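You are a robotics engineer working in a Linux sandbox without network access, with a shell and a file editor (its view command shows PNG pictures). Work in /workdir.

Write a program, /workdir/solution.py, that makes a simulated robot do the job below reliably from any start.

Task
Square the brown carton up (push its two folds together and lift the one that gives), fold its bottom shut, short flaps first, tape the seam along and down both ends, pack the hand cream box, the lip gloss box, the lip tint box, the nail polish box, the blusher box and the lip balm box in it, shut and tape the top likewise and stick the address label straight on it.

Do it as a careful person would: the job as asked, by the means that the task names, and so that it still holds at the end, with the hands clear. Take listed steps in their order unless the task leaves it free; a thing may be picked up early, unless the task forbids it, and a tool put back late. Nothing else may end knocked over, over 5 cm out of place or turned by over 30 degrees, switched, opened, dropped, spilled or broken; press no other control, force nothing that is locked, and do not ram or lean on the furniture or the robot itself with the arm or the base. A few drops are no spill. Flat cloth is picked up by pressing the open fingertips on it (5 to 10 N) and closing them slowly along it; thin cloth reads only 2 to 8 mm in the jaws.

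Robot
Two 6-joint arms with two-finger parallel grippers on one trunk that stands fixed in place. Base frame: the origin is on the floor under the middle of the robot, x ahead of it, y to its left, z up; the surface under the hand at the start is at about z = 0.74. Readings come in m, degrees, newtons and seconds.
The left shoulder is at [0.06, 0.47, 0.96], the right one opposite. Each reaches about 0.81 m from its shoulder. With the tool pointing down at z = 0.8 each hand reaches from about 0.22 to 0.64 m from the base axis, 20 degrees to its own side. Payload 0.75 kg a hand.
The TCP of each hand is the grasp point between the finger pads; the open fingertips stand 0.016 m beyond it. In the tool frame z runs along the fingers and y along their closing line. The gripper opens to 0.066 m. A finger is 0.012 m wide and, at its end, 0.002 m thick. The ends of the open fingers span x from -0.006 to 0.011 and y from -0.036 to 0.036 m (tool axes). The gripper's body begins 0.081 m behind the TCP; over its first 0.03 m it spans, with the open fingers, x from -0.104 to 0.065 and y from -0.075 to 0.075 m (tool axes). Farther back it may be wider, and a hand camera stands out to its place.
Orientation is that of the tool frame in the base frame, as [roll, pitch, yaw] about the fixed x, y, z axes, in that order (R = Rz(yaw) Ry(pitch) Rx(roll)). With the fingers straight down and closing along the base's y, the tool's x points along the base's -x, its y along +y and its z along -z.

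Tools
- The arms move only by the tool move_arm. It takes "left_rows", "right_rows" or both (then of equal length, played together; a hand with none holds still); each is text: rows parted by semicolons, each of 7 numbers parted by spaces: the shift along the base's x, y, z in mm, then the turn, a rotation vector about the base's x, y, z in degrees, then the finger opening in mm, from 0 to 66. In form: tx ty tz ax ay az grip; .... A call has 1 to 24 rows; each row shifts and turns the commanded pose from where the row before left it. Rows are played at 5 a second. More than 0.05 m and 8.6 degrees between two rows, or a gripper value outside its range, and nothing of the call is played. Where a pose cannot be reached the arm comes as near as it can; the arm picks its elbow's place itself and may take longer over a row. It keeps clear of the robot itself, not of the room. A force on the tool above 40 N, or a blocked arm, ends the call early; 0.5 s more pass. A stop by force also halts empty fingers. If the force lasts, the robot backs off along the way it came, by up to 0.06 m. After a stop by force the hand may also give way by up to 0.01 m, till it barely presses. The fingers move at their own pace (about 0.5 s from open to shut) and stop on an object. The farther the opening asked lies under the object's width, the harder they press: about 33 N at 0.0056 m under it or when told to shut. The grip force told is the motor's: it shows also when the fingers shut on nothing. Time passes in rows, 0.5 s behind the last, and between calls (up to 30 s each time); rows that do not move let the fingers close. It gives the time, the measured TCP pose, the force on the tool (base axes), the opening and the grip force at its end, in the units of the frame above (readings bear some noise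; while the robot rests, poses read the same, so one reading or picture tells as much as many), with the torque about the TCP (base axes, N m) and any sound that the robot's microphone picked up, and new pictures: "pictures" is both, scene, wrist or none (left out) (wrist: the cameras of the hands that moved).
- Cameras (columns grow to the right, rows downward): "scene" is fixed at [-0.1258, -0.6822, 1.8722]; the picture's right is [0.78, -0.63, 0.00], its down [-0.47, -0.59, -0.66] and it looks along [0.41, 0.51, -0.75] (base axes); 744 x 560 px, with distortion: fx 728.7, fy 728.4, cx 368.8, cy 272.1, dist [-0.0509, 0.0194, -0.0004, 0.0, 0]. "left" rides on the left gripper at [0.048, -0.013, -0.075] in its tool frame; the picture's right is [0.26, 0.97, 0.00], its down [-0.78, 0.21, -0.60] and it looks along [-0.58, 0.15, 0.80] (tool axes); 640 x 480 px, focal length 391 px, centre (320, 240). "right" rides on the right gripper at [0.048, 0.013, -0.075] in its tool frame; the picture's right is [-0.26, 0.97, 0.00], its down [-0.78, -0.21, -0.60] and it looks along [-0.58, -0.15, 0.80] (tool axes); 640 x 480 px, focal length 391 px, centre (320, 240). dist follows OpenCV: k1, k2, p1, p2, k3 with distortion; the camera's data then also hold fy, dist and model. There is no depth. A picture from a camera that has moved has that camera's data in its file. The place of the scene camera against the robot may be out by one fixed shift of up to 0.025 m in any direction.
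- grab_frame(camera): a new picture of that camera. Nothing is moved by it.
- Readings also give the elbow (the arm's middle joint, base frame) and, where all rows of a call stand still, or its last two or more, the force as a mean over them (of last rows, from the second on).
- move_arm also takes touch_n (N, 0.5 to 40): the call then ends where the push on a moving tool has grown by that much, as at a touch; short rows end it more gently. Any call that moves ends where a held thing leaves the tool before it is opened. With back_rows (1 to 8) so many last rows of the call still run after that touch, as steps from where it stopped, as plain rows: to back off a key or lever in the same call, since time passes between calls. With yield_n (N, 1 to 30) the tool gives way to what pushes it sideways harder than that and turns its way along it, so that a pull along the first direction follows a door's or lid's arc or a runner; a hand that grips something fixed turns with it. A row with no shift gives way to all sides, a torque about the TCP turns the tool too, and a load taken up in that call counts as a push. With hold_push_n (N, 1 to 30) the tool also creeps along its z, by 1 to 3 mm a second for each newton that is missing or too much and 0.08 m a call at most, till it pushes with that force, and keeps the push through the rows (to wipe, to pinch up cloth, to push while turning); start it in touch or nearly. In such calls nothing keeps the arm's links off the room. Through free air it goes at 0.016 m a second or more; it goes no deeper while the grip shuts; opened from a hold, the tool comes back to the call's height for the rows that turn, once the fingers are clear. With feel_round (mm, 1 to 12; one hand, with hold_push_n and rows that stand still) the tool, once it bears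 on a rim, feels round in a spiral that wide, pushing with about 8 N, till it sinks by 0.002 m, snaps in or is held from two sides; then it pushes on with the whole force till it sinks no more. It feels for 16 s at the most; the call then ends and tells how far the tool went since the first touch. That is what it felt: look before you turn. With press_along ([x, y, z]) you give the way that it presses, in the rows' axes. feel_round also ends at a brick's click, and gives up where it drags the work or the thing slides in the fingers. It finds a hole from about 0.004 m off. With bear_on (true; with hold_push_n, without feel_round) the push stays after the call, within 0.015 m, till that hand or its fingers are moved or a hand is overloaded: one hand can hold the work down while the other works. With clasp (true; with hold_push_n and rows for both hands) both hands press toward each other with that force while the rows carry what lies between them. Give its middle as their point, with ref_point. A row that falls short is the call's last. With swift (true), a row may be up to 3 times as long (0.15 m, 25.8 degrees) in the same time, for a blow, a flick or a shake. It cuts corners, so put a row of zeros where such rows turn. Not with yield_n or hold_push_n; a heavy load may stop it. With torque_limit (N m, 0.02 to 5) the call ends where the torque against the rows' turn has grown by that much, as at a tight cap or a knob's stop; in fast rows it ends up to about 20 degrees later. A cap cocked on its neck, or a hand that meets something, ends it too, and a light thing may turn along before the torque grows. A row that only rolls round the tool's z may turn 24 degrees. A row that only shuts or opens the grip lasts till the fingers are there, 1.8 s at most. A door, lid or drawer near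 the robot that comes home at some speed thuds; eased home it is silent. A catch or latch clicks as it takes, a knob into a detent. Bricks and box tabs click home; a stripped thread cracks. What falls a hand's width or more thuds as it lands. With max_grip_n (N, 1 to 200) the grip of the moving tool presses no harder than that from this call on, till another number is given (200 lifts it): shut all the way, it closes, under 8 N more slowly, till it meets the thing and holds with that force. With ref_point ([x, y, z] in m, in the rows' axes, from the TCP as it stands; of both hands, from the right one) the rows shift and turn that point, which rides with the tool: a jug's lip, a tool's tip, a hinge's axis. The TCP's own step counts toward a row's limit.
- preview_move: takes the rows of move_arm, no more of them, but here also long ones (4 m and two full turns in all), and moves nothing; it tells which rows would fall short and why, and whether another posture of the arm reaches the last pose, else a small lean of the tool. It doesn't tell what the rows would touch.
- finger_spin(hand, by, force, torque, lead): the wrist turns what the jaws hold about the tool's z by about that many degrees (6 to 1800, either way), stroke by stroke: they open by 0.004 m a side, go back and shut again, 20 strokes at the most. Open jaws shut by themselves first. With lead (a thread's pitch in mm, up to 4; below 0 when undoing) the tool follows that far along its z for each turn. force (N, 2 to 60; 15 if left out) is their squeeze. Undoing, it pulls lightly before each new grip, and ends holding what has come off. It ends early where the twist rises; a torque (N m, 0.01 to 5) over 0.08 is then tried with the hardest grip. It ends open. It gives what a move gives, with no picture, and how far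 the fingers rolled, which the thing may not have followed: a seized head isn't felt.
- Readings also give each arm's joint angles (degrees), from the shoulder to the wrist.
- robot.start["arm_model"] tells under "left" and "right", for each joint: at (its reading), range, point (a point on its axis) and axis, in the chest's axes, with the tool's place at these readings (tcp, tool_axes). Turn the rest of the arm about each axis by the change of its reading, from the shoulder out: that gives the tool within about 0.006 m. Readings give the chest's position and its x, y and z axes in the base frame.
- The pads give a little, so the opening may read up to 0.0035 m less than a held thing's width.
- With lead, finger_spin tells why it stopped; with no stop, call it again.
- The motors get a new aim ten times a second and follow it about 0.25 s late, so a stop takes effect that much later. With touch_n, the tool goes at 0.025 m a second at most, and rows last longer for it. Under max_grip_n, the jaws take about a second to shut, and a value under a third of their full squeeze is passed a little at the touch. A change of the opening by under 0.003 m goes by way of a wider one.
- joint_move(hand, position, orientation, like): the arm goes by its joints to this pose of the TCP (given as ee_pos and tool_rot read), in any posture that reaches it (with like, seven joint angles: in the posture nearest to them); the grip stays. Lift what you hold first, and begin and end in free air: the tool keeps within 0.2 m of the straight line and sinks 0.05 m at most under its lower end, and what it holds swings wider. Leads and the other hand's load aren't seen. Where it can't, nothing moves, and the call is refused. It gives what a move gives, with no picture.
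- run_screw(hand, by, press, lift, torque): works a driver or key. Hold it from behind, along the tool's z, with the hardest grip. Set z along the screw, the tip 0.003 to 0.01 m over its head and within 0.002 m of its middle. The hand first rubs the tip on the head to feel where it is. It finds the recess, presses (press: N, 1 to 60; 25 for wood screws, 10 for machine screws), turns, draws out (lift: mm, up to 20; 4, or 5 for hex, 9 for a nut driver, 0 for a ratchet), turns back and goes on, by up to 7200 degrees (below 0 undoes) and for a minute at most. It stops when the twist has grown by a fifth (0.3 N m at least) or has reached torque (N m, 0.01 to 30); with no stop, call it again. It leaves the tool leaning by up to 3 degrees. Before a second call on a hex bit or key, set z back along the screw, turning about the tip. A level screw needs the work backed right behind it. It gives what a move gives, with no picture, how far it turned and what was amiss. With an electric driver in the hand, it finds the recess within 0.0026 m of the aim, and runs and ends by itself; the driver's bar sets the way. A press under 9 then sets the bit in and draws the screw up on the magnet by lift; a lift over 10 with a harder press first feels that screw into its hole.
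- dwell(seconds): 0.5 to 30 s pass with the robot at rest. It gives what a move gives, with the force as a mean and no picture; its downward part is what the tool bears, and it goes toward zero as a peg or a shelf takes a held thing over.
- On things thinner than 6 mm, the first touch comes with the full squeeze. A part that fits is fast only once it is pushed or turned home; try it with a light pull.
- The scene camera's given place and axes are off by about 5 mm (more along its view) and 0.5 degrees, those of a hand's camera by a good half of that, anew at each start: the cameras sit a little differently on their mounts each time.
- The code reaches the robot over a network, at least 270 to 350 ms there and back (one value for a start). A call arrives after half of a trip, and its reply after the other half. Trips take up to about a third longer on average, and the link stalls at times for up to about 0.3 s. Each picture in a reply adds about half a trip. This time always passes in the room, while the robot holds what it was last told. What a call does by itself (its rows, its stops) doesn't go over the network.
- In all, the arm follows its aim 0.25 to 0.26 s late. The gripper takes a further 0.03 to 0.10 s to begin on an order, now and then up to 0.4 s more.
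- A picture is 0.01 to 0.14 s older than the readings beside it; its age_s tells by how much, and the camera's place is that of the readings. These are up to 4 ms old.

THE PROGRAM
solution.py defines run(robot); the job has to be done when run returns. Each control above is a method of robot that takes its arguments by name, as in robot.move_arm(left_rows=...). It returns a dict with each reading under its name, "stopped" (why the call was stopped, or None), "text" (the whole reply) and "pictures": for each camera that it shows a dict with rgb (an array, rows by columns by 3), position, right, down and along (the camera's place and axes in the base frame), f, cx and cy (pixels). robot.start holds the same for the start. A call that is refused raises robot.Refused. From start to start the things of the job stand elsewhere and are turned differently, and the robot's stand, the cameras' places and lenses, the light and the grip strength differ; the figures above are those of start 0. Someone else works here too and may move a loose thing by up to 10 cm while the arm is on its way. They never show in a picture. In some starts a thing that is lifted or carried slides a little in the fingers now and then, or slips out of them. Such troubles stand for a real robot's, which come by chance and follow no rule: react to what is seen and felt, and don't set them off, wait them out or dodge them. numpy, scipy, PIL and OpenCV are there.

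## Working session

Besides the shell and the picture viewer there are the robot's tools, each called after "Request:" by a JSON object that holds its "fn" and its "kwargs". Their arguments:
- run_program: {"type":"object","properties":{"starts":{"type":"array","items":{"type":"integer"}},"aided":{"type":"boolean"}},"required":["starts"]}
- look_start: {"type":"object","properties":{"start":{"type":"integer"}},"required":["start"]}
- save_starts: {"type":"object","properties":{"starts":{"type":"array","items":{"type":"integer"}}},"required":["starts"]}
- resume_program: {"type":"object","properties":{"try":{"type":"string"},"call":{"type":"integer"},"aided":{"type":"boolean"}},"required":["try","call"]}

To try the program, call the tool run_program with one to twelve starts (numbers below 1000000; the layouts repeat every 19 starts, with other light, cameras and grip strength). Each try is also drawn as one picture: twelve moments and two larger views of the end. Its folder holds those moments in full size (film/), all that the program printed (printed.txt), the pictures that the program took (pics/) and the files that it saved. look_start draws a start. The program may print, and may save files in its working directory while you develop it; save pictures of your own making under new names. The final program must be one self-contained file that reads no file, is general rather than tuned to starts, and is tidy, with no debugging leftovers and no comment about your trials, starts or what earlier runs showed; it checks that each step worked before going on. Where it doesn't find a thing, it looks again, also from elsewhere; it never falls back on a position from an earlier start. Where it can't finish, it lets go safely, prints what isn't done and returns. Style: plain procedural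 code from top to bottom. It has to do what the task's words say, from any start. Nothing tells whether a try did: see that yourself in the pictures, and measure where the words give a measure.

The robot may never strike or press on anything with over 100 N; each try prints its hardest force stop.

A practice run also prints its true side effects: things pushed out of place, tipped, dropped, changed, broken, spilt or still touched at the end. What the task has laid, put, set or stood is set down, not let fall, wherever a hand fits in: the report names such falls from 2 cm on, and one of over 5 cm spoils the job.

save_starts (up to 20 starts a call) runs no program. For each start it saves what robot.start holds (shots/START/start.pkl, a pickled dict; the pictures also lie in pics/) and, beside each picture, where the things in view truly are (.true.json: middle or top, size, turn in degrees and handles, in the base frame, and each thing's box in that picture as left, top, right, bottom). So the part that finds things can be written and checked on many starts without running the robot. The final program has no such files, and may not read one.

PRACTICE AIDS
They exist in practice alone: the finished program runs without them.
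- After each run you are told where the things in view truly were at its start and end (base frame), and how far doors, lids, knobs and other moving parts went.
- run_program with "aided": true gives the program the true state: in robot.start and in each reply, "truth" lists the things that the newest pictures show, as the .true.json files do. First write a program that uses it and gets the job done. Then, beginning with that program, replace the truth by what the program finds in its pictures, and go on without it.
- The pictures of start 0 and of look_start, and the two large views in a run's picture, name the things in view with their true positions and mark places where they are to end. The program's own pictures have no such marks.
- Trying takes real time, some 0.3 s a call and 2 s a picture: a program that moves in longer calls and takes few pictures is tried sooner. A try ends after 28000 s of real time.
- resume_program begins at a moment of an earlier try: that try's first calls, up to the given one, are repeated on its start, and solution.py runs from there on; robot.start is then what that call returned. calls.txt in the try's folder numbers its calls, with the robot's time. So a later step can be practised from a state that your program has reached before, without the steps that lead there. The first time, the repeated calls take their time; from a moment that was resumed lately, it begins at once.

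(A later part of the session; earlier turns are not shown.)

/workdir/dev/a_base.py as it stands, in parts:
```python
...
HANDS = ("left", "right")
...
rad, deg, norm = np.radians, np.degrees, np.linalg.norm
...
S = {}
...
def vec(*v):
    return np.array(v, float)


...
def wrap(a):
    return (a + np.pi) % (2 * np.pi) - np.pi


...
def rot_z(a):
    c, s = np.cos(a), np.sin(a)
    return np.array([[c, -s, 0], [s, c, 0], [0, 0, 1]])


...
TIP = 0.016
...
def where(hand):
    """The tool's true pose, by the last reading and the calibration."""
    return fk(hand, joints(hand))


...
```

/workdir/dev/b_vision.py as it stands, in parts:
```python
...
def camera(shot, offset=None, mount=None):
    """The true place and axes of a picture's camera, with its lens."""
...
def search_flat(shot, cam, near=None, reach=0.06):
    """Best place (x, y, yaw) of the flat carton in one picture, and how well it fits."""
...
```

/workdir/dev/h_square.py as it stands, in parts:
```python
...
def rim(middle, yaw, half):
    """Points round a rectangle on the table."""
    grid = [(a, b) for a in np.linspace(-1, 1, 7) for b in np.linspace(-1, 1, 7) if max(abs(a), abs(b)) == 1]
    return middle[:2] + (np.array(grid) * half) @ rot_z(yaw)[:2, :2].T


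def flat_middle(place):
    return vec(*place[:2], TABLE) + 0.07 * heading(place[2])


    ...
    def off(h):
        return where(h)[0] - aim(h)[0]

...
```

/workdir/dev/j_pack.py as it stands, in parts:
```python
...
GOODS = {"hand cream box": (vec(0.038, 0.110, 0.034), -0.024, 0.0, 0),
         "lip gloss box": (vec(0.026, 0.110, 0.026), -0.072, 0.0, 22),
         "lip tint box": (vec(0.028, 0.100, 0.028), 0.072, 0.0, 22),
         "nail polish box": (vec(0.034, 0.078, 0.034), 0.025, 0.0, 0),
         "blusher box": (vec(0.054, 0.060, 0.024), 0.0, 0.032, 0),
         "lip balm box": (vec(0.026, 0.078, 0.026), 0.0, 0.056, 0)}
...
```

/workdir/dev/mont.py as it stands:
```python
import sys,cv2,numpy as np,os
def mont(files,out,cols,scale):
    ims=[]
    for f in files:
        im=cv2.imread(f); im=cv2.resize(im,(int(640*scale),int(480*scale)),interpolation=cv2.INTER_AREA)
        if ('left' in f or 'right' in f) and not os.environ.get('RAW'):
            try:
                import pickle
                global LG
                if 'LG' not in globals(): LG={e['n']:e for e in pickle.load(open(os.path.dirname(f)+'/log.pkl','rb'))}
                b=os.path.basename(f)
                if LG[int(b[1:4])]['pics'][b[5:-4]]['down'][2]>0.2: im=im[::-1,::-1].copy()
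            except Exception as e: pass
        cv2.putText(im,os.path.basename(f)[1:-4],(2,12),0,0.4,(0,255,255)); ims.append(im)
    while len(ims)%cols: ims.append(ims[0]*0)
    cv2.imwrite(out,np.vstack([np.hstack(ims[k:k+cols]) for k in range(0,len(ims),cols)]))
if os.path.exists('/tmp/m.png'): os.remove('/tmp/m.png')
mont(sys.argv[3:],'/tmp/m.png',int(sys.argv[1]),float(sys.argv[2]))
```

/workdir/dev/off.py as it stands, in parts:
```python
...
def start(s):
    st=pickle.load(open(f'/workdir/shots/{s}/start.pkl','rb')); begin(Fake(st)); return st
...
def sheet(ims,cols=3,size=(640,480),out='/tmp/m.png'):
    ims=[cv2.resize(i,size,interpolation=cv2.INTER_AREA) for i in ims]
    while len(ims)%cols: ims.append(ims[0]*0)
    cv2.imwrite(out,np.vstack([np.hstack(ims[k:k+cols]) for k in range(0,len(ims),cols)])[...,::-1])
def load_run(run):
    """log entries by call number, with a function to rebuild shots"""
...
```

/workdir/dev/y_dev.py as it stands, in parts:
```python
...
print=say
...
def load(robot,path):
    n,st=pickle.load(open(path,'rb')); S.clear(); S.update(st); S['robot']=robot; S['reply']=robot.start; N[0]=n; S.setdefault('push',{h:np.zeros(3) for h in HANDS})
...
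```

```bash
cd /workdir/runs; for s in 9 10 13; do echo "== $s"; cut -c1-170 045_start$s/out.txt | grep -v "^    \|^  File" | tail -12; done;  for s in 1 8 16; do echo "== $s"; cut -c1-170 045_start$s/out.txt | sed 's/\[-*0 -*0 -*0 -*0 -*0 -*0 -*0 -*0\]//' | grep -v "^  File" | head -42; done
```

```text
== 9
  why right [ 0.513 -0.113  0.761] z [ 0.    0.29 -0.96] (array([ 34,  53,  64,  17,  54, 114]), 'gap 0.074')
  why right [ 0.485 -0.129  0.761] z [ 0.    0.29 -0.96] (array([ 34,  47,  76,  19,  48, 112]), 'gap 0.056')
  why right [ 0.455 -0.138  0.761] z [ 0.    0.29 -0.96] (array([ 35,  43,  86,  20,  43, 111]), 'gap 0.050')
  why right [ 0.425 -0.141  0.761] z [ 0.    0.29 -0.96] (array([ 37,  39,  94,  21,  39, 111]), 'gap 0.060')
  why right [ 0.396 -0.137  0.761] z [ 0.    0.29 -0.96] (array([ 39,  36, 100,  22,  36, 112]), 'gap 0.071')
  why right [ 0.371 -0.128  0.761] z [ 0.    0.29 -0.96] (array([ 43,  34, 103,  23,  33, 114]), 'gap 0.074')
  why right [ 0.349 -0.113  0.761] z [ 0.    0.29 -0.96] (array([ 46,  34, 104,  22,  32, 118]), 'gap 0.072')
  why right [ 0.349 -0.113  0.821] z [ 0.    0.29 -0.96] (array([ 46,  26, 103,  18,  40, 123]), 'gap 0.101')
Traceback (most recent call last):
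<run_path>.Unfinished: the hands have no room for their next move

CKPT end call 17 t 71.4
== 10
  why right [ 0.468 -0.136  0.801] z [ 0.    0.29 -0.96] (array([ 34,  40,  82,  18,  50, 113]), 'gap 0.097')
  why right [ 0.468 -0.136  0.761] z [ 0.    0.29 -0.96] (array([ 34,  45,  82,  20,  45, 111]), 'gap 0.074')
  why right [ 0.444 -0.159  0.761] z [ 0.    0.29 -0.96] (array([ 33,  40,  92,  22,  41, 108]), 'gap 0.048')
  why right [ 0.417 -0.173  0.761] z [ 0.    0.29 -0.96] (array([ 34,  36, 101,  24,  37, 106]), 'gap 0.031')
  why right [ 0.391 -0.178  0.761] z [ 0.    0.29 -0.96] (array([ 35,  32, 107,  25,  33, 105]), 'gap 0.027')
  why right [ 0.369 -0.175  0.761] z [ 0.    0.29 -0.96] (array([ 38,  30, 111,  27,  31, 105]), 'gap 0.029')
  why right [ 0.351 -0.166  0.761] z [ 0.    0.29 -0.96] (array([ 40,  30, 113,  27,  29, 108]), 'gap 0.036')
  why right [ 0.351 -0.166  0.821] z [ 0.    0.29 -0.96] (array([ 40,  21, 112,  21,  38, 115]), 'gap 0.083')
Traceback (most recent call last):
<run_path>.Unfinished: the hands have no room for their next move

CKPT end call 17 t 71.1
== 13
Traceback (most recent call last):
ValueError: zero-size array to reduction operation maximum which has no identity

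CKPT end call 9 t 23.4
== 1
carton at [ 0.476   0.075  -1.8757] -107.47246716710093 [np.int64(20), np.int64(116), np.int64(71), np.int64(88), np.int64(82), np.int64(87), np.int64(99), np.int64(85), 
layout 1 off [3 5 0] yaw err 0.5275328328990598
CKPT cal call 17 t 69.7
flat [0.455  0.0082 0.74  ] -107.47246716710093 room 0.0028697633226945074 goal [0.39  0.025 0.74 ] -80.0 0.012877816486821887
   #19 l[1 0 4] r[-0 0 6] box [455 9 746] X-108/-0 Yz0 sh2 
   #20 l[6 1 3] r[6 1 7] box [429 17 746] X-95/-0 Yz0 sh2 
   #21 l[4 -1 3] r[6 0 7] box [397 25 746] X-81/-0 Yz-0 sh2 
see_flat [0.3785 0.0891] -80.25169907851088 ([0.38, 0.09, 0.742], -81.0)
flat [0.3934 0.0251 0.74  ] -80.25169907851088 room 0.011835645631127828 goal [0.39  0.025 0.74 ] -80.0 0.012877816486821887
CKPT laid call 24 t 94.0
   #27 l[1 1 6] r[-1 -1 6] box [394 26 747] X-81/0 Yz0 sh2 
   #28 l[-1 2 -0] r[-4 -3 -5] box [394 26 747] X-81/0 Yz0 sh2 
   #29 l[1 1 1] r[-2 -3 -1] box [396 26 747] X-81/0 Yz-0 sh2 
   #30 l[1 1 1] r[-0 -3 -1] box [396 25 746] X-81/-0 Yz-0 sh2 
   #31 l[1 1 1] r[-0 -4 -5] box [396 25 750] X-81/-0 Yz-0 sh5 
   #32 l[2 0 1] r[2 -7 -6] box [396 25 759] X-81/3 Yz-0 sh6 
   #33 l[1 0 1] r[5 -12 -5] box [396 27 771] X-81/6 Yz-0 sh6 
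   #34 l[2 0 1] r[5 -9 -3] box [394 34 783] X-81/1 Yz-0 sh32 
   #35 l[2 1 1] r[4 -3 3] box [393 45 796] X-81/-0 Yz0 sh47 
   #36 l[2 1 1] r[3 -3 2] box [391 54 803] X-81/-1 Yz0 sh57 
   #37 l[2 0 2] r[-1 2 6] box [389 67 811] X-81/-1 Yz-0 sh70 
   #38 l[1 0 2] r[0 -1 4] box [387 78 814] X-81/-1 Yz0 sh80 
raised True
   #39 l[-1 -3 1] r[-0 0 4] box [387 79 813] X-81/-0 Yz-0 sh79 
   #40 l[1 0 -1] r[-0 1 4] box [387 79 813] X-81/-0 Yz-0 sh80 
   #41 l[1 0 0] r[-3 -1 -6] box [374 107 815] X-83/1 Yz0 sh81 [0 0 0 0 0 0 0 3]
   #43 l[1 6 -1] r[-1 -4 -10] box [357 114 811] X-92/-0 Yz-0 sh75 [0 0 0 0 0 0 1 3]
   #44 l[1 4 -1] r[1 -1 -4] box [357 113 811] X-92/0 Yz-0 sh74 [0 0 0 0 0 0 1 3]
   #45 l[-3 4 -8] r[-0 -2 -4] box [352 77 785] X-93/0 Yz0 sh36 [0 0 0 0 0 0 1 2]
   #47 l[-1 0 -4] r[-1 -2 -2] box [352 77 785] X-93/0 Yz-0 sh36 [0 0 0 0 0 0 1 2]
   #51  box [353 77 785] X-93/-0 Yz0 sh36 [0 0 0 0 0 0 1 2]
CKPT square call 51 t 167.8
CKPT end call 51 t 167.8
== 8
carton at [ 0.4311 -0.0207 -1.5611] -89.44674351271841 [np.int64(138), np.int64(86), np.int64(81), np.int64(76), np.int64(85), np.int64(83), np.int64(91), np.int64(70), n
layout 8 off [1 -1 0] yaw err -0.4467435127184109
CKPT cal call 17 t 70.1
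flat [ 0.4318 -0.0907  0.74  ] -89.44674351271841 room -0.001379899539098714 goal [ 0.41 -0.11  0.74] -90.0 0.015
   #19 l[-0 0 4] r[-1 -1 5] box [432 -90 746] X-89/-1 Yz-0 sh2 
   #20 l[6 4 3] r[5 3 6] box [418 -105 746] X-90/-0 Yz-0 sh2 
see_flat [ 0.4131 -0.0356] -89.8102413902052 ([0.413, -0.036, 0.742], -89.0)
flat [ 0.4144 -0.1063  0.74  ] -89.8102413902052 room 0.014504410229889034 goal [ 0.41 -0.11  0.74] -90.0 0.015
CKPT laid call 23 t 91.9
   #26 l[-0 1 6] r[-0 -2 6] box [415 -107 746] X-89/-0 Yz0 sh2 
   #27 l[-0 0 0] r[-2 -2 -3] box [415 -107 746] X-89/-0 Yz0 sh2 
   #28 l[-0 -1 4] r[0 -2 -1] box [416 -106 746] X-90/-0 Yz0 sh2 
   #29 l[-0 -1 4] r[2 -2 -1] box [416 -106 746] X-90/-0 Yz0 sh2 
   #30 l[0 -3 5] r[-0 -2 -4] box [416 -105 750] X-90/1 Yz0 sh2 
   #31 l[0 -3 5] r[2 -4 -2] box [416 -105 761] X-90/5 Yz0 sh2 
   #32 l[1 -3 5] r[3 -9 -3] box [417 -103 771] X-90/8 Yz0 sh2 
   #33 l[2 -1 5] r[6 -15 -3] box [418 -99 782] X-89/12 Yz0 sh2 
   #34 l[6 4 6] r[10 -20 -0] box [422 -92 792] X-89/16 Yz0 sh2 
   #35 l[10 10 6] r[16 -27 0] box [427 -83 800] X-89/19 Yz-0 sh2 
   #36 l[15 16 6] r[24 -37 3] box [434 -73 808] X-89/21 Yz-0 sh2 
[37] stopped in row 4 (right hand): the arm was blocked (hand on something outside); the commanded pose is now the measured one
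   #37 l[0 0 0] r[0 0 0] box [438 -70 808] X-88/21 Yz0 sh2 
raised True
   #38 l[4 -4 7] r[-6 7 -1] box [436 -78 747] X-89/0 Yz0 sh2 
   #39 l[5 -6 5] r[-6 7 -1] box [436 -78 746] X-89/-0 Yz0 sh2 
   #40 l[5 -6 7] r[-4 3 -0] box [436 -78 746] X-89/-0 Yz0 sh2 
   #42 l[6 3 -1] r[-4 3 -0] box [436 -78 746] X-89/-0 Yz0 sh2 
   #43 l[6 3 -1] r[2 1 4] box [436 -78 747] X-89/0 Yz0 sh2 
   #44 l[3 0 -2] r[1 1 5] box [436 -78 746] X-89/-0 Yz0 sh2 
   #46 l[3 -6 19] r[0 1 6] box [436 -78 746] X-89/-0 Yz0 sh2 
   #50  box [436 -78 746] X-89/-0 Yz0 sh2 
CKPT square call 50 t 165.9
CKPT end call 50 t 165.9
== 16
carton at [ 0.3532  0.1533 -1.7118] -98.07643806617172 [np.int64(162), np.int64(88), np.int64(78), np.int64(85), np.int64(96), np.int64(90), np.int64(107), np.int64(85), 
layout 16 off [0 -3 0] yaw err -0.07643806617172712
CKPT cal call 17 t 64.8
flat [0.3433 0.084  0.74  ] -98.07643806617172 room -0.009083060138373705 goal [0.39  0.105 0.74 ] -90.0 0.014869592248485872
   #19 l[-0 1 3] r[-0 -1 7] box [344 84 746] X-98/-0 Yz-0 sh2 
   #20 l[1 -3 3] r[-1 5 7] box [386 101 746] X-93/-0 Yz0 sh2 
see_flat [0.388  0.1736] -92.68543277260879 ([0.389, 0.174, 0.742], -92.0)
flat [0.3849 0.101  0.74  ] -92.68543277260879 room 0.01118440071743751 goal [0.39  0.105 0.74 ] -90.0 0.014869592248485872
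CKPT laid call 23 t 86.6
   #26 l[-1 2 6] r[1 -0 7] box [386 101 746] X-92/-0 Yz-0 sh2 
   #27 l[-1 2 -0] r[-1 -2 -5] box [386 101 746] X-92/-0 Yz-0 sh2 
   #28 l[-1 2 1] r[0 -1 -1] box [386 103 746] X-92/-0 Yz-0 sh2 
   #29 l[-0 2 1] r[1 -1 -1] box [388 103 746] X-92/-1 Yz-0 sh2 
   #30 l[0 1 1] r[-1 -3 -7] box [388 101 749] X-92/0 Yz-0 sh3 
   #31 l[1 0 1] r[0 -6 -8] box [389 102 758] X-92/3 Yz0 sh4 
   #32 l[2 2 1] r[5 -9 -8] box [391 105 769] X-92/5 Yz0 sh9 
   #33 l[3 2 1] r[3 -3 -3] box [390 114 783] X-93/-0 Yz-0 sh34 
   #34 l[3 2 1] r[4 -2 -0] box [391 122 794] X-93/-0 Yz0 sh45 
   #35 l[2 2 2] r[3 -4 -2] box [391 130 801] X-92/-1 Yz-0 sh54 
   #36 l[1 1 2] r[-0 3 4] box [390 143 810] X-93/-1 Yz0 sh69 
   #37 l[1 1 2] r[1 2 3] box [391 155 814] X-93/-1 Yz-0 sh80 
raised True
   #38 l[0 -6 1] r[1 2 2] box [390 157 812] X-92/-0 Yz-0 sh78 
   #39 l[-2 1 -1] r[0 2 2] box [390 157 812] X-92/-0 Yz-0 sh78 
   #40 l[-2 1 1] r[0 -0 2] box [390 171 813] X-92/-0 Yz-0 sh90 
   #42 l[-1 1 3] r[1 -1 1] box [390 171 813] X-92/-0 Yz-0 sh90 
   #43 l[-1 -2 4] r[2 1 -4] box [390 169 813] X-92/-0 Yz-0 sh88 
   #44 l[1 -5 7] r[1 1 -3] box [394 218 793] X-92/0 Yz0 sh135 
   #46 l[-1 -0 -3] r[0 0 -1] box [393 170 814] X-92/0 Yz-0 sh92 
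   #50  box [393 170 814] X-92/0 Yz-0 sh92 
CKPT square call 50 t 158.8
   #53 l[-0 -4 3] r[1 -4 -3] box [394 167 814] X-92/-0 Yz0 sh90 [0 0 -6 0 0 0 0 0]
   #54 l[-0 0 -2] r[1 -4 -2] box [393 149 860] X-90/-0 Yz-26 sh86 
   #55 l[-1 0 -1] r[0 -5 -2] box [392 118 886] X-90/-1 Yz-57 sh84 [0 0 -2 0 0 0 0 0]
   #56 l[0 1 1] r[0 -5 -2] box [389 85 870] X-89/-1 Yz-87 sh82 [0 0 -2 0 0 0 0 0]
   #57 l[3 1 4] r[0 -5 -3] box [389 85 859] X-89/-0 Yz-90 sh82 [0 0 1 0 0 0 1 0]
   #63  box [388 85 859] X-89/0 Yz-90 sh82 [0 0 1 0 0 0 1 0]
CKPT stood call 63 t 190.2
   #65 l[0 0 -1] r[0 0 4] box [388 85 859] X-89/0 Yz-90 sh82 [0 0 1 0 0 0 1 0]
   #66 l[0 0 -1] r[1 -1 2] box [388 85 859] X-89/-0 Yz-90 sh82 [0 2 1 1 0 0 1 0]
   #67 l[2 2 0] r[4 -5 2] box [390 85 859] X-88/-0 Yz-90 sh82 [0 18 0 19 0 0 1 0]
   #68 l[2 2 3] r[4 -4 5] box [390 85 859] X-88/0 Yz-90 sh82 [-4 41 -4 42 0 0 1 0]
```

```bash
cd /workdir/dev; ls ../runs/045_start0/ ../runs/045_start0/film; cat > /tmp/a.py <<'E'
exec(open('/workdir/dev/off.py').read())
for run in ('045_start0','045_start12','045_start8'):
    L,shot=load_run(run); print(run)
    for n in range(26,33):
        if n not in L: continue
        e=L[n]; S['offset']=e['offset']; S['reply']=e['r']; o=[]
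        for h in HANDS:
            p,R=where(h); t=p+R@vec(0.008,0,TIP); o.append('%s tip %s roll %.1f tilt %.1f F %s'%(h[0],(t*1000).round(1),deg(np.arcsin(R[2,1])),deg(np.arccos(-R[2,2])),e['r'][h+'_ft_force']))
        print(n,*o,[t['centre'] for t in e['r']['truth'] if t['name'] in('brown carton right wall','brown carton back wall')])
E
python3 /tmp/a.py
```

```text
../runs/045_start0/:
calls.txt
ck_cal.pkl
ck_end.pkl
ck_laid.pkl
film
film.png
log.pkl
out.txt
p003_scene.png
p004_left.png
p005_left.png
p006_left.png
p007_left.png
p008_left.png
p010_right.png
p011_right.png
p012_right.png
p013_right.png
p014_right.png
p016_left.png
p017_right.png
p023_left.png
p024_right.png
pics
printed.txt
solution.py

../runs/045_start0/film:
00_0s.png
01_4s.png
02_18s.png
03_25s.png
04_33s.png
05_47s.png
06_64s.png
07_78s.png
08_84s.png
09_90s.png
10_102s.png
11_108s.png
045_start0
26 l tip [414.9 180.8 756.9] roll -0.0 tilt 20.1 F [1.2, 0.1, 4.6] r tip [ 416.6 -187.4  757.3] roll 0.2 tilt 20.0 F [1.7, 1.1, 4.6] [[0.417, -0.103, 0.744], [0.417, -0.073, 0.751]]
27 l tip [414.6 181.3 744. ] roll 0.1 tilt 20.1 F [-9.7, 8.5, 20.6] r tip [ 415.1 -182.4  744.2] roll 1.1 tilt 20.3 F [-6.0, -3.5, 16.4] [[0.417, -0.103, 0.744], [0.417, -0.073, 0.751]]
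28 l tip [415.2 181.3 744.5] roll -0.3 tilt 20.1 F [5.6, -3.6, -5.7] r tip [ 414.  -186.   748.3] roll -0.0 tilt 19.7 F [6.7, 5.1, -8.2] [[0.417, -0.103, 0.744], [0.417, -0.073, 0.751]]
29 l tip [414.4 166.1 745.7] roll -0.1 tilt 20.3 F [-9.1, 9.0, 6.1] r tip [ 414.8 -171.9  751.7] roll 0.1 tilt 19.9 F [-9.8, -9.4, 6.7] [[0.418, -0.107, 0.743], [0.418, -0.077, 0.75]]
30 l tip [414.5 165.7 745.5] roll -0.2 tilt 20.0 F [-1.5, 10.3, 6.3] r tip [ 415.1 -171.8  752. ] roll -0.0 tilt 19.8 F [-7.0, -11.9, 6.7] [[0.418, -0.107, 0.744], [0.418, -0.077, 0.75]]
31 l tip [399.3 145.1 746.8] roll 0.0 tilt 21.1 F [-5.1, 4.7, 3.5] r tip [ 399.9 -151.5  761.6] roll -0.3 tilt 20.4 F [0.8, 1.0, -6.6] [[0.416, -0.131, 0.744], [0.415, -0.101, 0.751]]
045_start12
26 l tip [414.2 255.8 743.9] roll -0.0 tilt 20.2 F [-14.9, 9.1, 23.5] r tip [ 418.  -114.9  742.6] roll 0.1 tilt 20.1 F [-4.3, -5.1, 11.7] [[0.416, -0.001, 0.751]]
27 l tip [412.9 255.8 744.8] roll 0.4 tilt 20.0 F [-1.9, 0.9, -2.1] r tip [ 415.5 -116.1  744.9] roll -0.5 tilt 19.5 F [8.1, 5.7, -8.6] [[0.416, -0.001, 0.751]]
28 l tip [415.3 240.3 744.3] roll -0.2 tilt 20.1 F [-9.0, 7.2, 4.6] r tip [ 414.6 -101.5  749.2] roll -0.0 tilt 19.6 F [-8.3, -11.4, 4.6] [[0.417, -0.001, 0.75]]
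29 l tip [415.7 240.  744.3] roll -0.2 tilt 20.1 F [-7.2, 11.1, 4.4] r tip [ 414.5 -101.4  749.2] roll -0.1 tilt 19.5 F [-8.1, -14.7, 3.0] [[0.418, -0.001, 0.75]]
30 l tip [416.6 238.4 744.7] roll -0.6 tilt 20.5 F [0.0, 8.7, 4.0] r tip [ 412.5 -102.3  753.4] roll -0.9 tilt 19.2 F [3.0, -8.2, -8.3] [[0.417, -0.002, 0.753]]
31 l tip [408.  223.2 745.4] roll -0.3 tilt 21.2 F [3.4, -2.1, 3.1] r tip [399.9 -78.5 777.9] roll -0.3 tilt 20.1 F [0.6, 1.2, -8.2] [[0.417, -0.02, 0.751]]
045_start8
26 l tip [413.6  79.  742.8] roll 0.5 tilt 19.9 F [-12.3, 11.0, 14.0] r tip [ 415.  -292.3  743.5] roll 0.0 tilt 20.3 F [-15.2, -7.7, 25.2] [[0.414, -0.176, 0.751]]
27 l tip [413.4  78.  743.5] roll 0.3 tilt 19.9 F [6.8, -5.5, -5.1] r tip [ 412.6 -292.8  746.2] roll -0.6 tilt 19.9 F [3.0, 0.6, -8.7] [[0.414, -0.176, 0.751]]
28 l tip [413.4  62.6 746.7] roll -0.1 tilt 20.0 F [-10.0, 13.5, 7.1] r tip [ 415.  -277.8  748.2] roll -0.1 tilt 19.8 F [-7.5, -5.1, 4.1] [[0.415, -0.175, 0.751]]
29 l tip [413.6  62.5 746.7] roll -0.0 tilt 20.0 F [-11.6, 18.0, 7.8] r tip [ 416.6 -277.8  748.3] roll 0.1 tilt 19.9 F [-3.4, -10.2, 4.0] [[0.415, -0.175, 0.751]]
30 l tip [413.8  60.7 747.3] roll -0.3 tilt 20.4 F [-0.2, 9.0, 7.3] r tip [ 414.6 -277.3  756.4] roll -0.5 tilt 20.0 F [0.6, -9.8, -9.0] [[0.415, -0.175, 0.756]]
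31 l tip [414.1  60.4 747.5] roll -0.1 tilt 21.2 F [6.9, 2.4, 7.4] r tip [ 416.6 -275.6  777.2] roll 0.0 tilt 19.8 F [0.3, -8.1, -7.4] [[0.415, -0.173, 0.771]]
32 l tip [414.6  60.9 747.8] roll -0.0 tilt 21.7 F [1.9, 4.8, 6.7] r tip [ 418.5 -272.3  798.9] roll 0.2 tilt 19.5 F [-0.3, -10.9, -7.0] [[0.416, -0.171, 0.786]]
```

View /workdir/runs/045_start0/film.png

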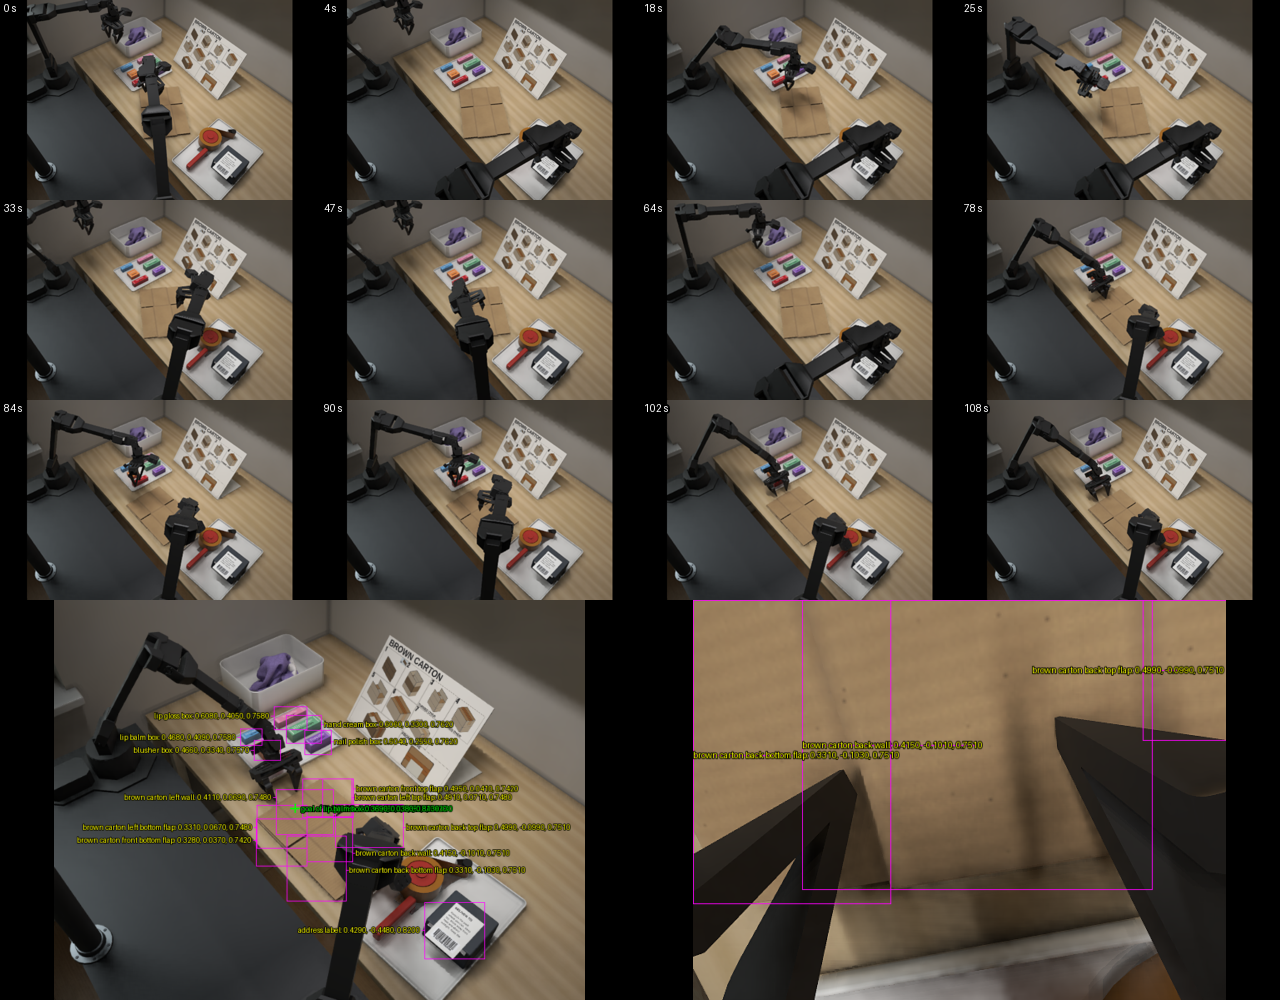

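```bash
cd /workdir/runs; cat 045_start13/out.txt | tail -22; grep -n "why left\|cand" 045_start9/out.txt | head -12 | cut -c1-150;  grep -n "why left\|cand" 045_start10/out.txt | head -12 | cut -c1-150; cat /workdir/dev/z1.py
```

```text
    main()
    ~~~~^^
  File "solution.py", line 1613, in main
    survey()
    ~~~~~~^^
  File "solution.py", line 889, in survey
    parts, place, fits = calibrate(shots, place)
                         ~~~~~~~~~^^^^^^^^^^^^^^
  File "solution.py", line 616, in calibrate
    corners = {h: finger_corners(h, own[h]) for h in HANDS}
                  ~~~~~~~~~~~~~~^^^^^^^^^^^
  File "solution.py", line 601, in finger_corners
    light = np.max([s["light"] for s in shots], 0)
    return _wrapreduction(a, np.maximum, 'max', axis, None, out,
                          keepdims=keepdims, initial=initial, where=where)
    return ufunc.reduce(obj, axis, dtype, out, **passkwargs)
           ~~~~~~~~~~~~^^^^^^^^^^^^^^^^^^^^^^^^^^^^^^^^^^^^^
ValueError: zero-size array to reduction operation maximum which has no identity

CKPT end call 9 t 23.4
5:cand
6:  why left [0.391 0.047 0.801] z [-0.   -0.29 -0.96] (array([ -48,   40,   82,  -15,   47, -128]), 'gap 0.093')
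7:  why left [0.391 0.047 0.761] z [-0.   -0.29 -0.96] (array([ -48,   45,   82,  -17,   42, -126]), 'gap 0.056')
8:  why left [0.406 0.058 0.761] z [-0.   -0.29 -0.96] (array([ -46,   45,   81,  -17,   43, -124]), 'gap 0.052')
9:  why left [0.425 0.063 0.761] z [-0.   -0.29 -0.96] (array([ -44,   46,   78,  -17,   45, -123]), 'gap 0.046')
10:  why left [0.445 0.062 0.761] z [-0.   -0.29 -0.96] (array([ -42,   49,   73,  -17,   48, -122]), 'gap 0.042')
11:  why left [0.465 0.054 0.761] z [-0.   -0.29 -0.96] (array([ -42,   53,   65,  -16,   52, -123]), 'gap 0.043')
12:  why left [0.483 0.039 0.761] z [-0.   -0.29 -0.96] (array([ -41,   59,   54,  -15,   57, -125]), 'gap 0.048')
13:  why left [0.498 0.019 0.761] z [-0.   -0.29 -0.96] (array([ -42,   66,   38,  -14,   65, -127]), 'gap 0.060')
14:  why left [0.498 0.019 0.821] z [-0.   -0.29 -0.96] (array([ -42,   61,   36,  -13,   72, -129]), 'gap 0.108')
24:cand
25:  why left [0.406 0.06  0.801] z [-0.   -0.29 -0.96] (array([ -46,   40,   81,  -16,   47, -126]), 'gap 0.089')
5:cand
6:  why left [0.324 0.057 0.801] z [-0.   -0.29 -0.96] (array([ -53,   32,   97,  -16,   38, -132]), 'gap 0.068')
7:  why left [0.324 0.057 0.761] z [-0.   -0.29 -0.96] (array([ -53,   37,   97,  -18,   33, -129]), 'gap 0.037')
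8:  why left [0.36  0.069 0.761] z [-0.   -0.29 -0.96] (array([ -49,   39,   94,  -19,   36, -125]), 'gap 0.037')
9:  why left [0.402 0.07  0.761] z [-0.   -0.29 -0.96] (array([ -45,   43,   85,  -18,   41, -123]), 'gap 0.038')
10:  why left [0.446 0.059 0.761] z [-0.   -0.29 -0.96] (array([ -43,   50,   72,  -16,   48, -123]), 'gap 0.041')
11:  why left [0.488 0.035 0.761] z [-0.   -0.29 -0.96] (array([ -41,   60,   50,  -15,   59, -125]), 'gap 0.065')
12:  why left [ 0.524 -0.     0.761] z [-0.   -0.29 -0.96] None
13:  why left [ 0.524 -0.     0.821] z [-0.   -0.29 -0.96] None
22:cand
23:  why left [0.367 0.04  0.801] z [-0.   -0.29 -0.96] (array([ -50,   38,   85,  -15,   44, -131]), 'gap 0.075')
24:  why left [0.367 0.04  0.761] z [-0.   -0.29 -0.96] (array([ -50,   43,   86,  -17,   40, -129]), 'gap 0.035')
RESUME=('044_start11',334)
def main():
    box=S['box']; axis=long_axis(box)
    for zc in (0.79,0.859):
      box=dict(box,at=vec(0.38,0.04,zc)); S['box']=box
      for place in (vec(0.37,-0.005,0),):
        angle=rad(150)-bearing(axis); count=3
        stations=[dict(box,R=rot_z(angle*k/count)@box['R'],at=box['at']+(place-box['at'])*(1,1,0)*k/count) for k in range(0,count+1)]
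        for h in HANDS:
          for a in (48,55,61,68):
            say(zc,h,a,[int(1000*merit({h:clasp_path(stations,h,0.022*EZ,np.pi/2,rad(a),angle/2+rad(o))},leave_out=('carton',))) for o in (-30,-20,-10,0,10,20)])
```

```bash
cd /workdir/dev; python3 mont.py 3 0.6 ../runs/045_start13/p0*.png
```

```text
(no output)
```

View /tmp/m.png

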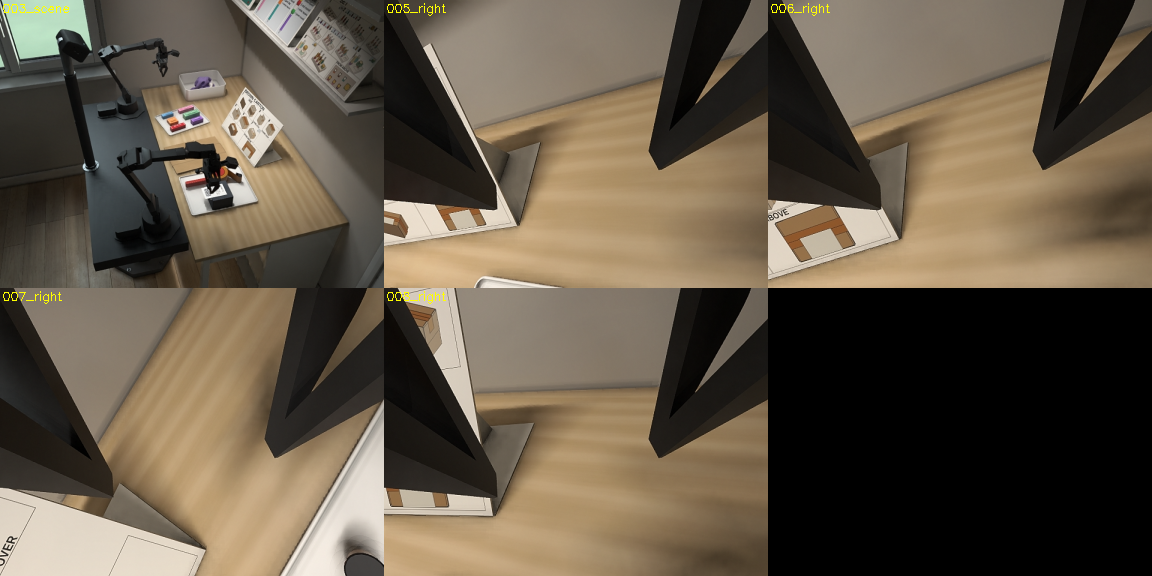

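```bash
cd /workdir/dev; cat > /tmp/a.py <<'E'
exec(open('/workdir/dev/off.py').read())
A=json.load(open('all_things.json')); ims=[]
for s in range(19):
    st=start(s); p=st['pictures']['scene']; a=A[str(s)]
    pos=lambda n:vec(*a[n]['centre'])
    g=rim(np.mean([pos(n) for n in GOODS],0),rad(a['hand cream box']['yaw']),(0.115,0.15))
    R=rot_z(rad(a['address label']['yaw'])); t=rim(pos('address label')+R@vec(-0.07,0.0445,0),rad(a['address label']['yaw']),(0.14,0.18))
    c=a.get('brown carton'); w=a.get('brown carton inside')
    print(s,np.round(p['position'],2),np.round(p['along'],2),round(p['f']),p['rgb'].shape[:2],'goods %.3f tool %.3f'%(g[:,1].min(),t[:,1].max()),'yaws',a['hand cream box']['yaw'],a['address label']['yaw'],'flat',c and (flat_middle(vec(*c['centre'][:2],rad(c['yaw'])))[:2].round(2),c['yaw']))
    ims.append(p['rgb'])
sheet(ims,5,(372,280))
E
python3 /tmp/a.py
```

```text
0 [-0.13 -0.68  1.87] [ 0.41  0.51 -0.75] 729 (560, 744) goods 0.212 tool -0.219 yaws -92.0 -85.0 flat (array([0.43, 0.01]), -121.0)
1 [ 0.15 -0.66  1.52] [ 0.33  0.64 -0.69] 552 (560, 744) goods 0.202 tool -0.195 yaws -95.0 -105.0 flat (array([0.45, 0.  ]), -108.0)
2 [-0.17  0.49  1.35] [ 0.62 -0.53 -0.58] 729 (560, 744) goods 0.178 tool -0.277 yaws -88.0 -93.0 flat (array([ 0.41, -0.03]), -94.0)
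3 [0.18 0.31 1.78] [ 0.19 -0.14 -0.97] 474 (560, 744) goods 0.258 tool -0.174 yaws -88.0 -94.0 flat None
4 [ 0.17 -0.62  1.49] [ 0.29  0.65 -0.7 ] 548 (560, 744) goods 0.232 tool -0.162 yaws 89.0 -87.0 flat (array([0.46, 0.02]), -93.0)
5 [-0.41 -0.75  1.6 ] [ 0.61  0.58 -0.55] 729 (560, 744) goods 0.209 tool -0.221 yaws 89.0 -90.0 flat (array([0.41, 0.01]), -114.0)
6 [-0.2   0.69  1.85] [ 0.46 -0.41 -0.79] 729 (560, 744) goods 0.311 tool -0.094 yaws -89.0 -80.0 flat (array([0.4 , 0.08]), -88.0)
7 [0.14 0.48 1.68] [ 0.29 -0.41 -0.87] 729 (560, 744) goods 0.210 tool -0.226 yaws -91.0 -86.0 flat (array([0.39, 0.01]), -114.0)
8 [-0.15  0.45  1.42] [ 0.58 -0.51 -0.64] 729 (560, 744) goods 0.115 tool -0.336 yaws -90.0 -92.0 flat (array([ 0.43, -0.09]), -89.0)
9 [ 0.16 -0.64  1.68] [ 0.2   0.55 -0.81] 475 (560, 744) goods 0.161 tool -0.300 yaws 1.0 -100.0 flat (array([ 0.46, -0.03]), 1.0)
10 [ 0.17 -0.83  1.5 ] [ 0.2   0.71 -0.68] 543 (560, 744) goods 0.115 tool -0.342 yaws -90.0 -90.0 flat None
11 [ 0.27 -0.53  1.63] [ 0.16  0.55 -0.82] 476 (560, 744) goods 0.266 tool -0.166 yaws -92.0 -84.0 flat (array([0.46, 0.03]), -91.0)
12 [0.27 0.37 1.76] [ 0.19 -0.22 -0.96] 531 (560, 744) goods 0.282 tool -0.141 yaws 79.0 -88.0 flat None
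13 [-0.08 -1.53  2.26] [ 0.2   0.74 -0.64] 729 (560, 744) goods 0.244 tool -0.121 yaws -76.0 -90.0 flat None
14 [-0.11  0.69  1.86] [ 0.39 -0.46 -0.8 ] 729 (560, 744) goods 0.217 tool -0.220 yaws -93.0 -93.0 flat (array([ 0.37, -0.02]), -108.0)
15 [0.03 0.52 1.57] [ 0.43 -0.45 -0.78] 674 (560, 744) goods 0.219 tool -0.229 yaws -88.0 -93.0 flat (array([0.41, 0.02]), -85.0)
16 [ 0.32 -0.62  1.48] [ 0.06  0.71 -0.7 ] 498 (560, 744) goods 0.323 tool -0.099 yaws -92.0 -99.0 flat (array([0.34, 0.09]), -98.0)
17 [ 0.24 -0.65  1.54] [ 0.19  0.64 -0.75] 482 (560, 744) goods 0.227 tool -0.224 yaws -89.0 -91.0 flat None
18 [-0.14 -0.55  1.91] [ 0.38  0.45 -0.81] 729 (560, 744) goods 0.230 tool -0.181 yaws 79.0 -94.0 flat (array([0.37, 0.04]), -92.0)
```

View /tmp/m.png

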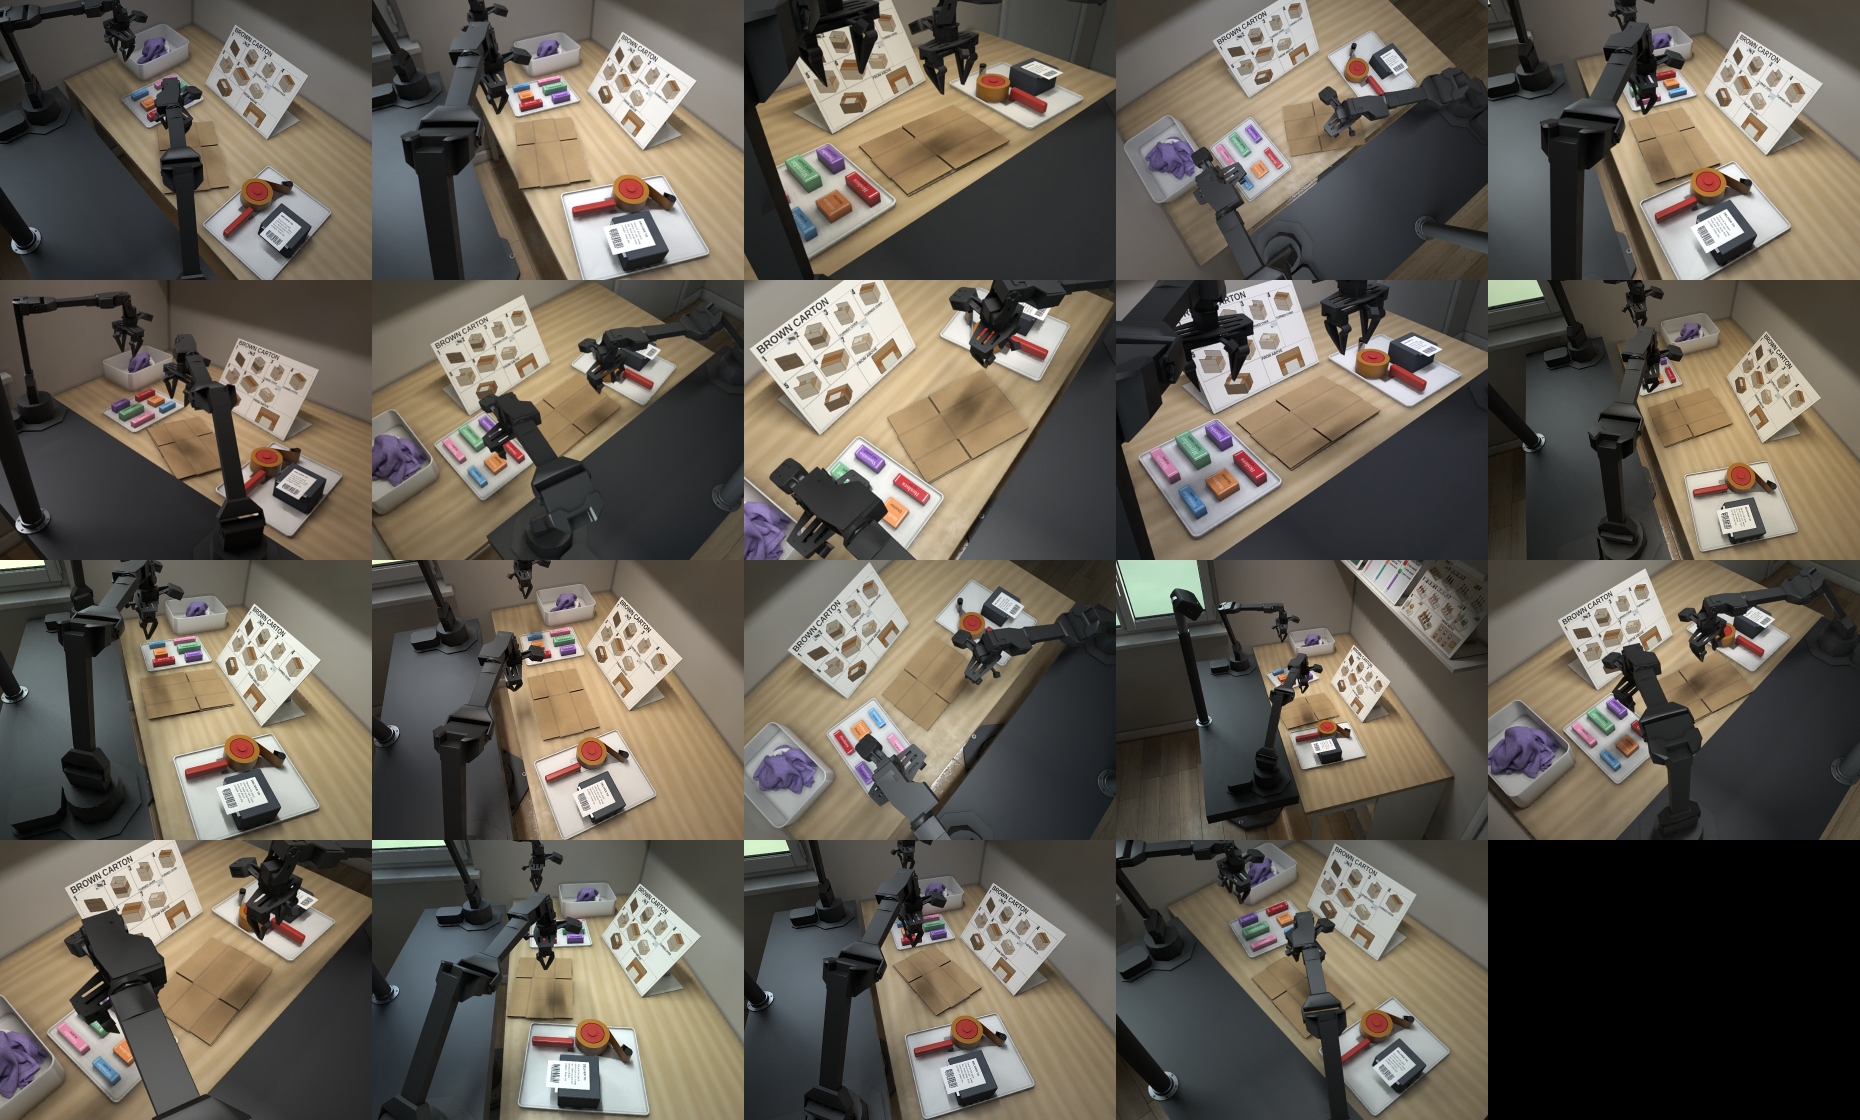

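```bash
cd /workdir/dev; cat > /tmp/a.py <<'E'
exec(open('/workdir/dev/off.py').read())
for s in (0,1,4,6,8,9,10,12,16):
    st=start(s); L,shot=load_run('045_start%d'%s); ck=pickle.load(open('/workdir/runs/045_start%d/ck_cal.pkl'%s,'rb'))[1]; pl=ck['flat']; o=[]
    for n in range(4,15):
        for c in L[n]['pics']:
            sh=shot(n,c); t=time.time(); p,sc=search_flat(sh,camera(sh))
            o.append('%s%.0f/%.0f/%.0f'%(c[0],sc,1000*norm(flat_middle(p)-flat_middle(pl)),deg(wrap(p[2]-pl[2]))))
    print(s,' '.join(o),'%.1fs'%(time.time()-t))
E
timeout 550 python3 /tmp/a.py
```

```text
0 l136/18/-2 l102/9/-2 l100/18/-2 l115/20/1 l122/17/-2 r147/14/-2 r138/9/-2 r111/6/-2 r123/9/-2 r133/11/-2 2.1s
1 l85/31/179 l76/37/179 l97/18/-1 l100/16/-1 l99/17/2 r93/18/-1 r100/12/-1 r79/16/-1 r121/21/-1 r106/17/-1 2.0s
4 l141/13/-1 l114/9/-1 l127/8/-1 l125/6/-1 l135/4/-1 r129/12/5 r87/14/5 r102/4/5 r112/4/5 r89/9/11 1.9s
6 l113/13/1 l78/9/1 l85/13/1 l88/13/1 l100/13/1 r102/25/-2 r108/18/-2 r93/14/-2 r89/16/-2 r106/13/-2 1.8s
8 l91/10/8 l81/14/5 l87/4/8 l101/14/8 l78/5/11 r120/3/-1 r94/4/-1 r109/3/-1 r107/7/-1 r106/5/-1 2.1s
9 l86/10/-2 l118/14/-5 l94/21/-5 l92/19/-2 l118/19/-5 r81/43/10 r84/34/7 r83/22/7 r87/16/7 r107/10/7 1.9s
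10 l100/19/-178 l109/12/-178 l89/18/-178 l91/19/179 l100/18/-178 r104/21/-178 r96/17/-178 r100/16/-178 r126/10/-178 r108/9/-178 1.8s
12 l100/26/1 l111/26/1 l112/19/1 l96/11/1 l61/93/91 r123/10/1 r106/7/1 r117/6/1 r96/9/1 r95/18/1 1.5s
16 l120/4/5 l94/4/5 l97/12/5 l112/20/5 l116/20/8 r91/33/-1 r105/22/-1 r101/22/-1 r123/26/-1 r85/58/179 1.8s
```

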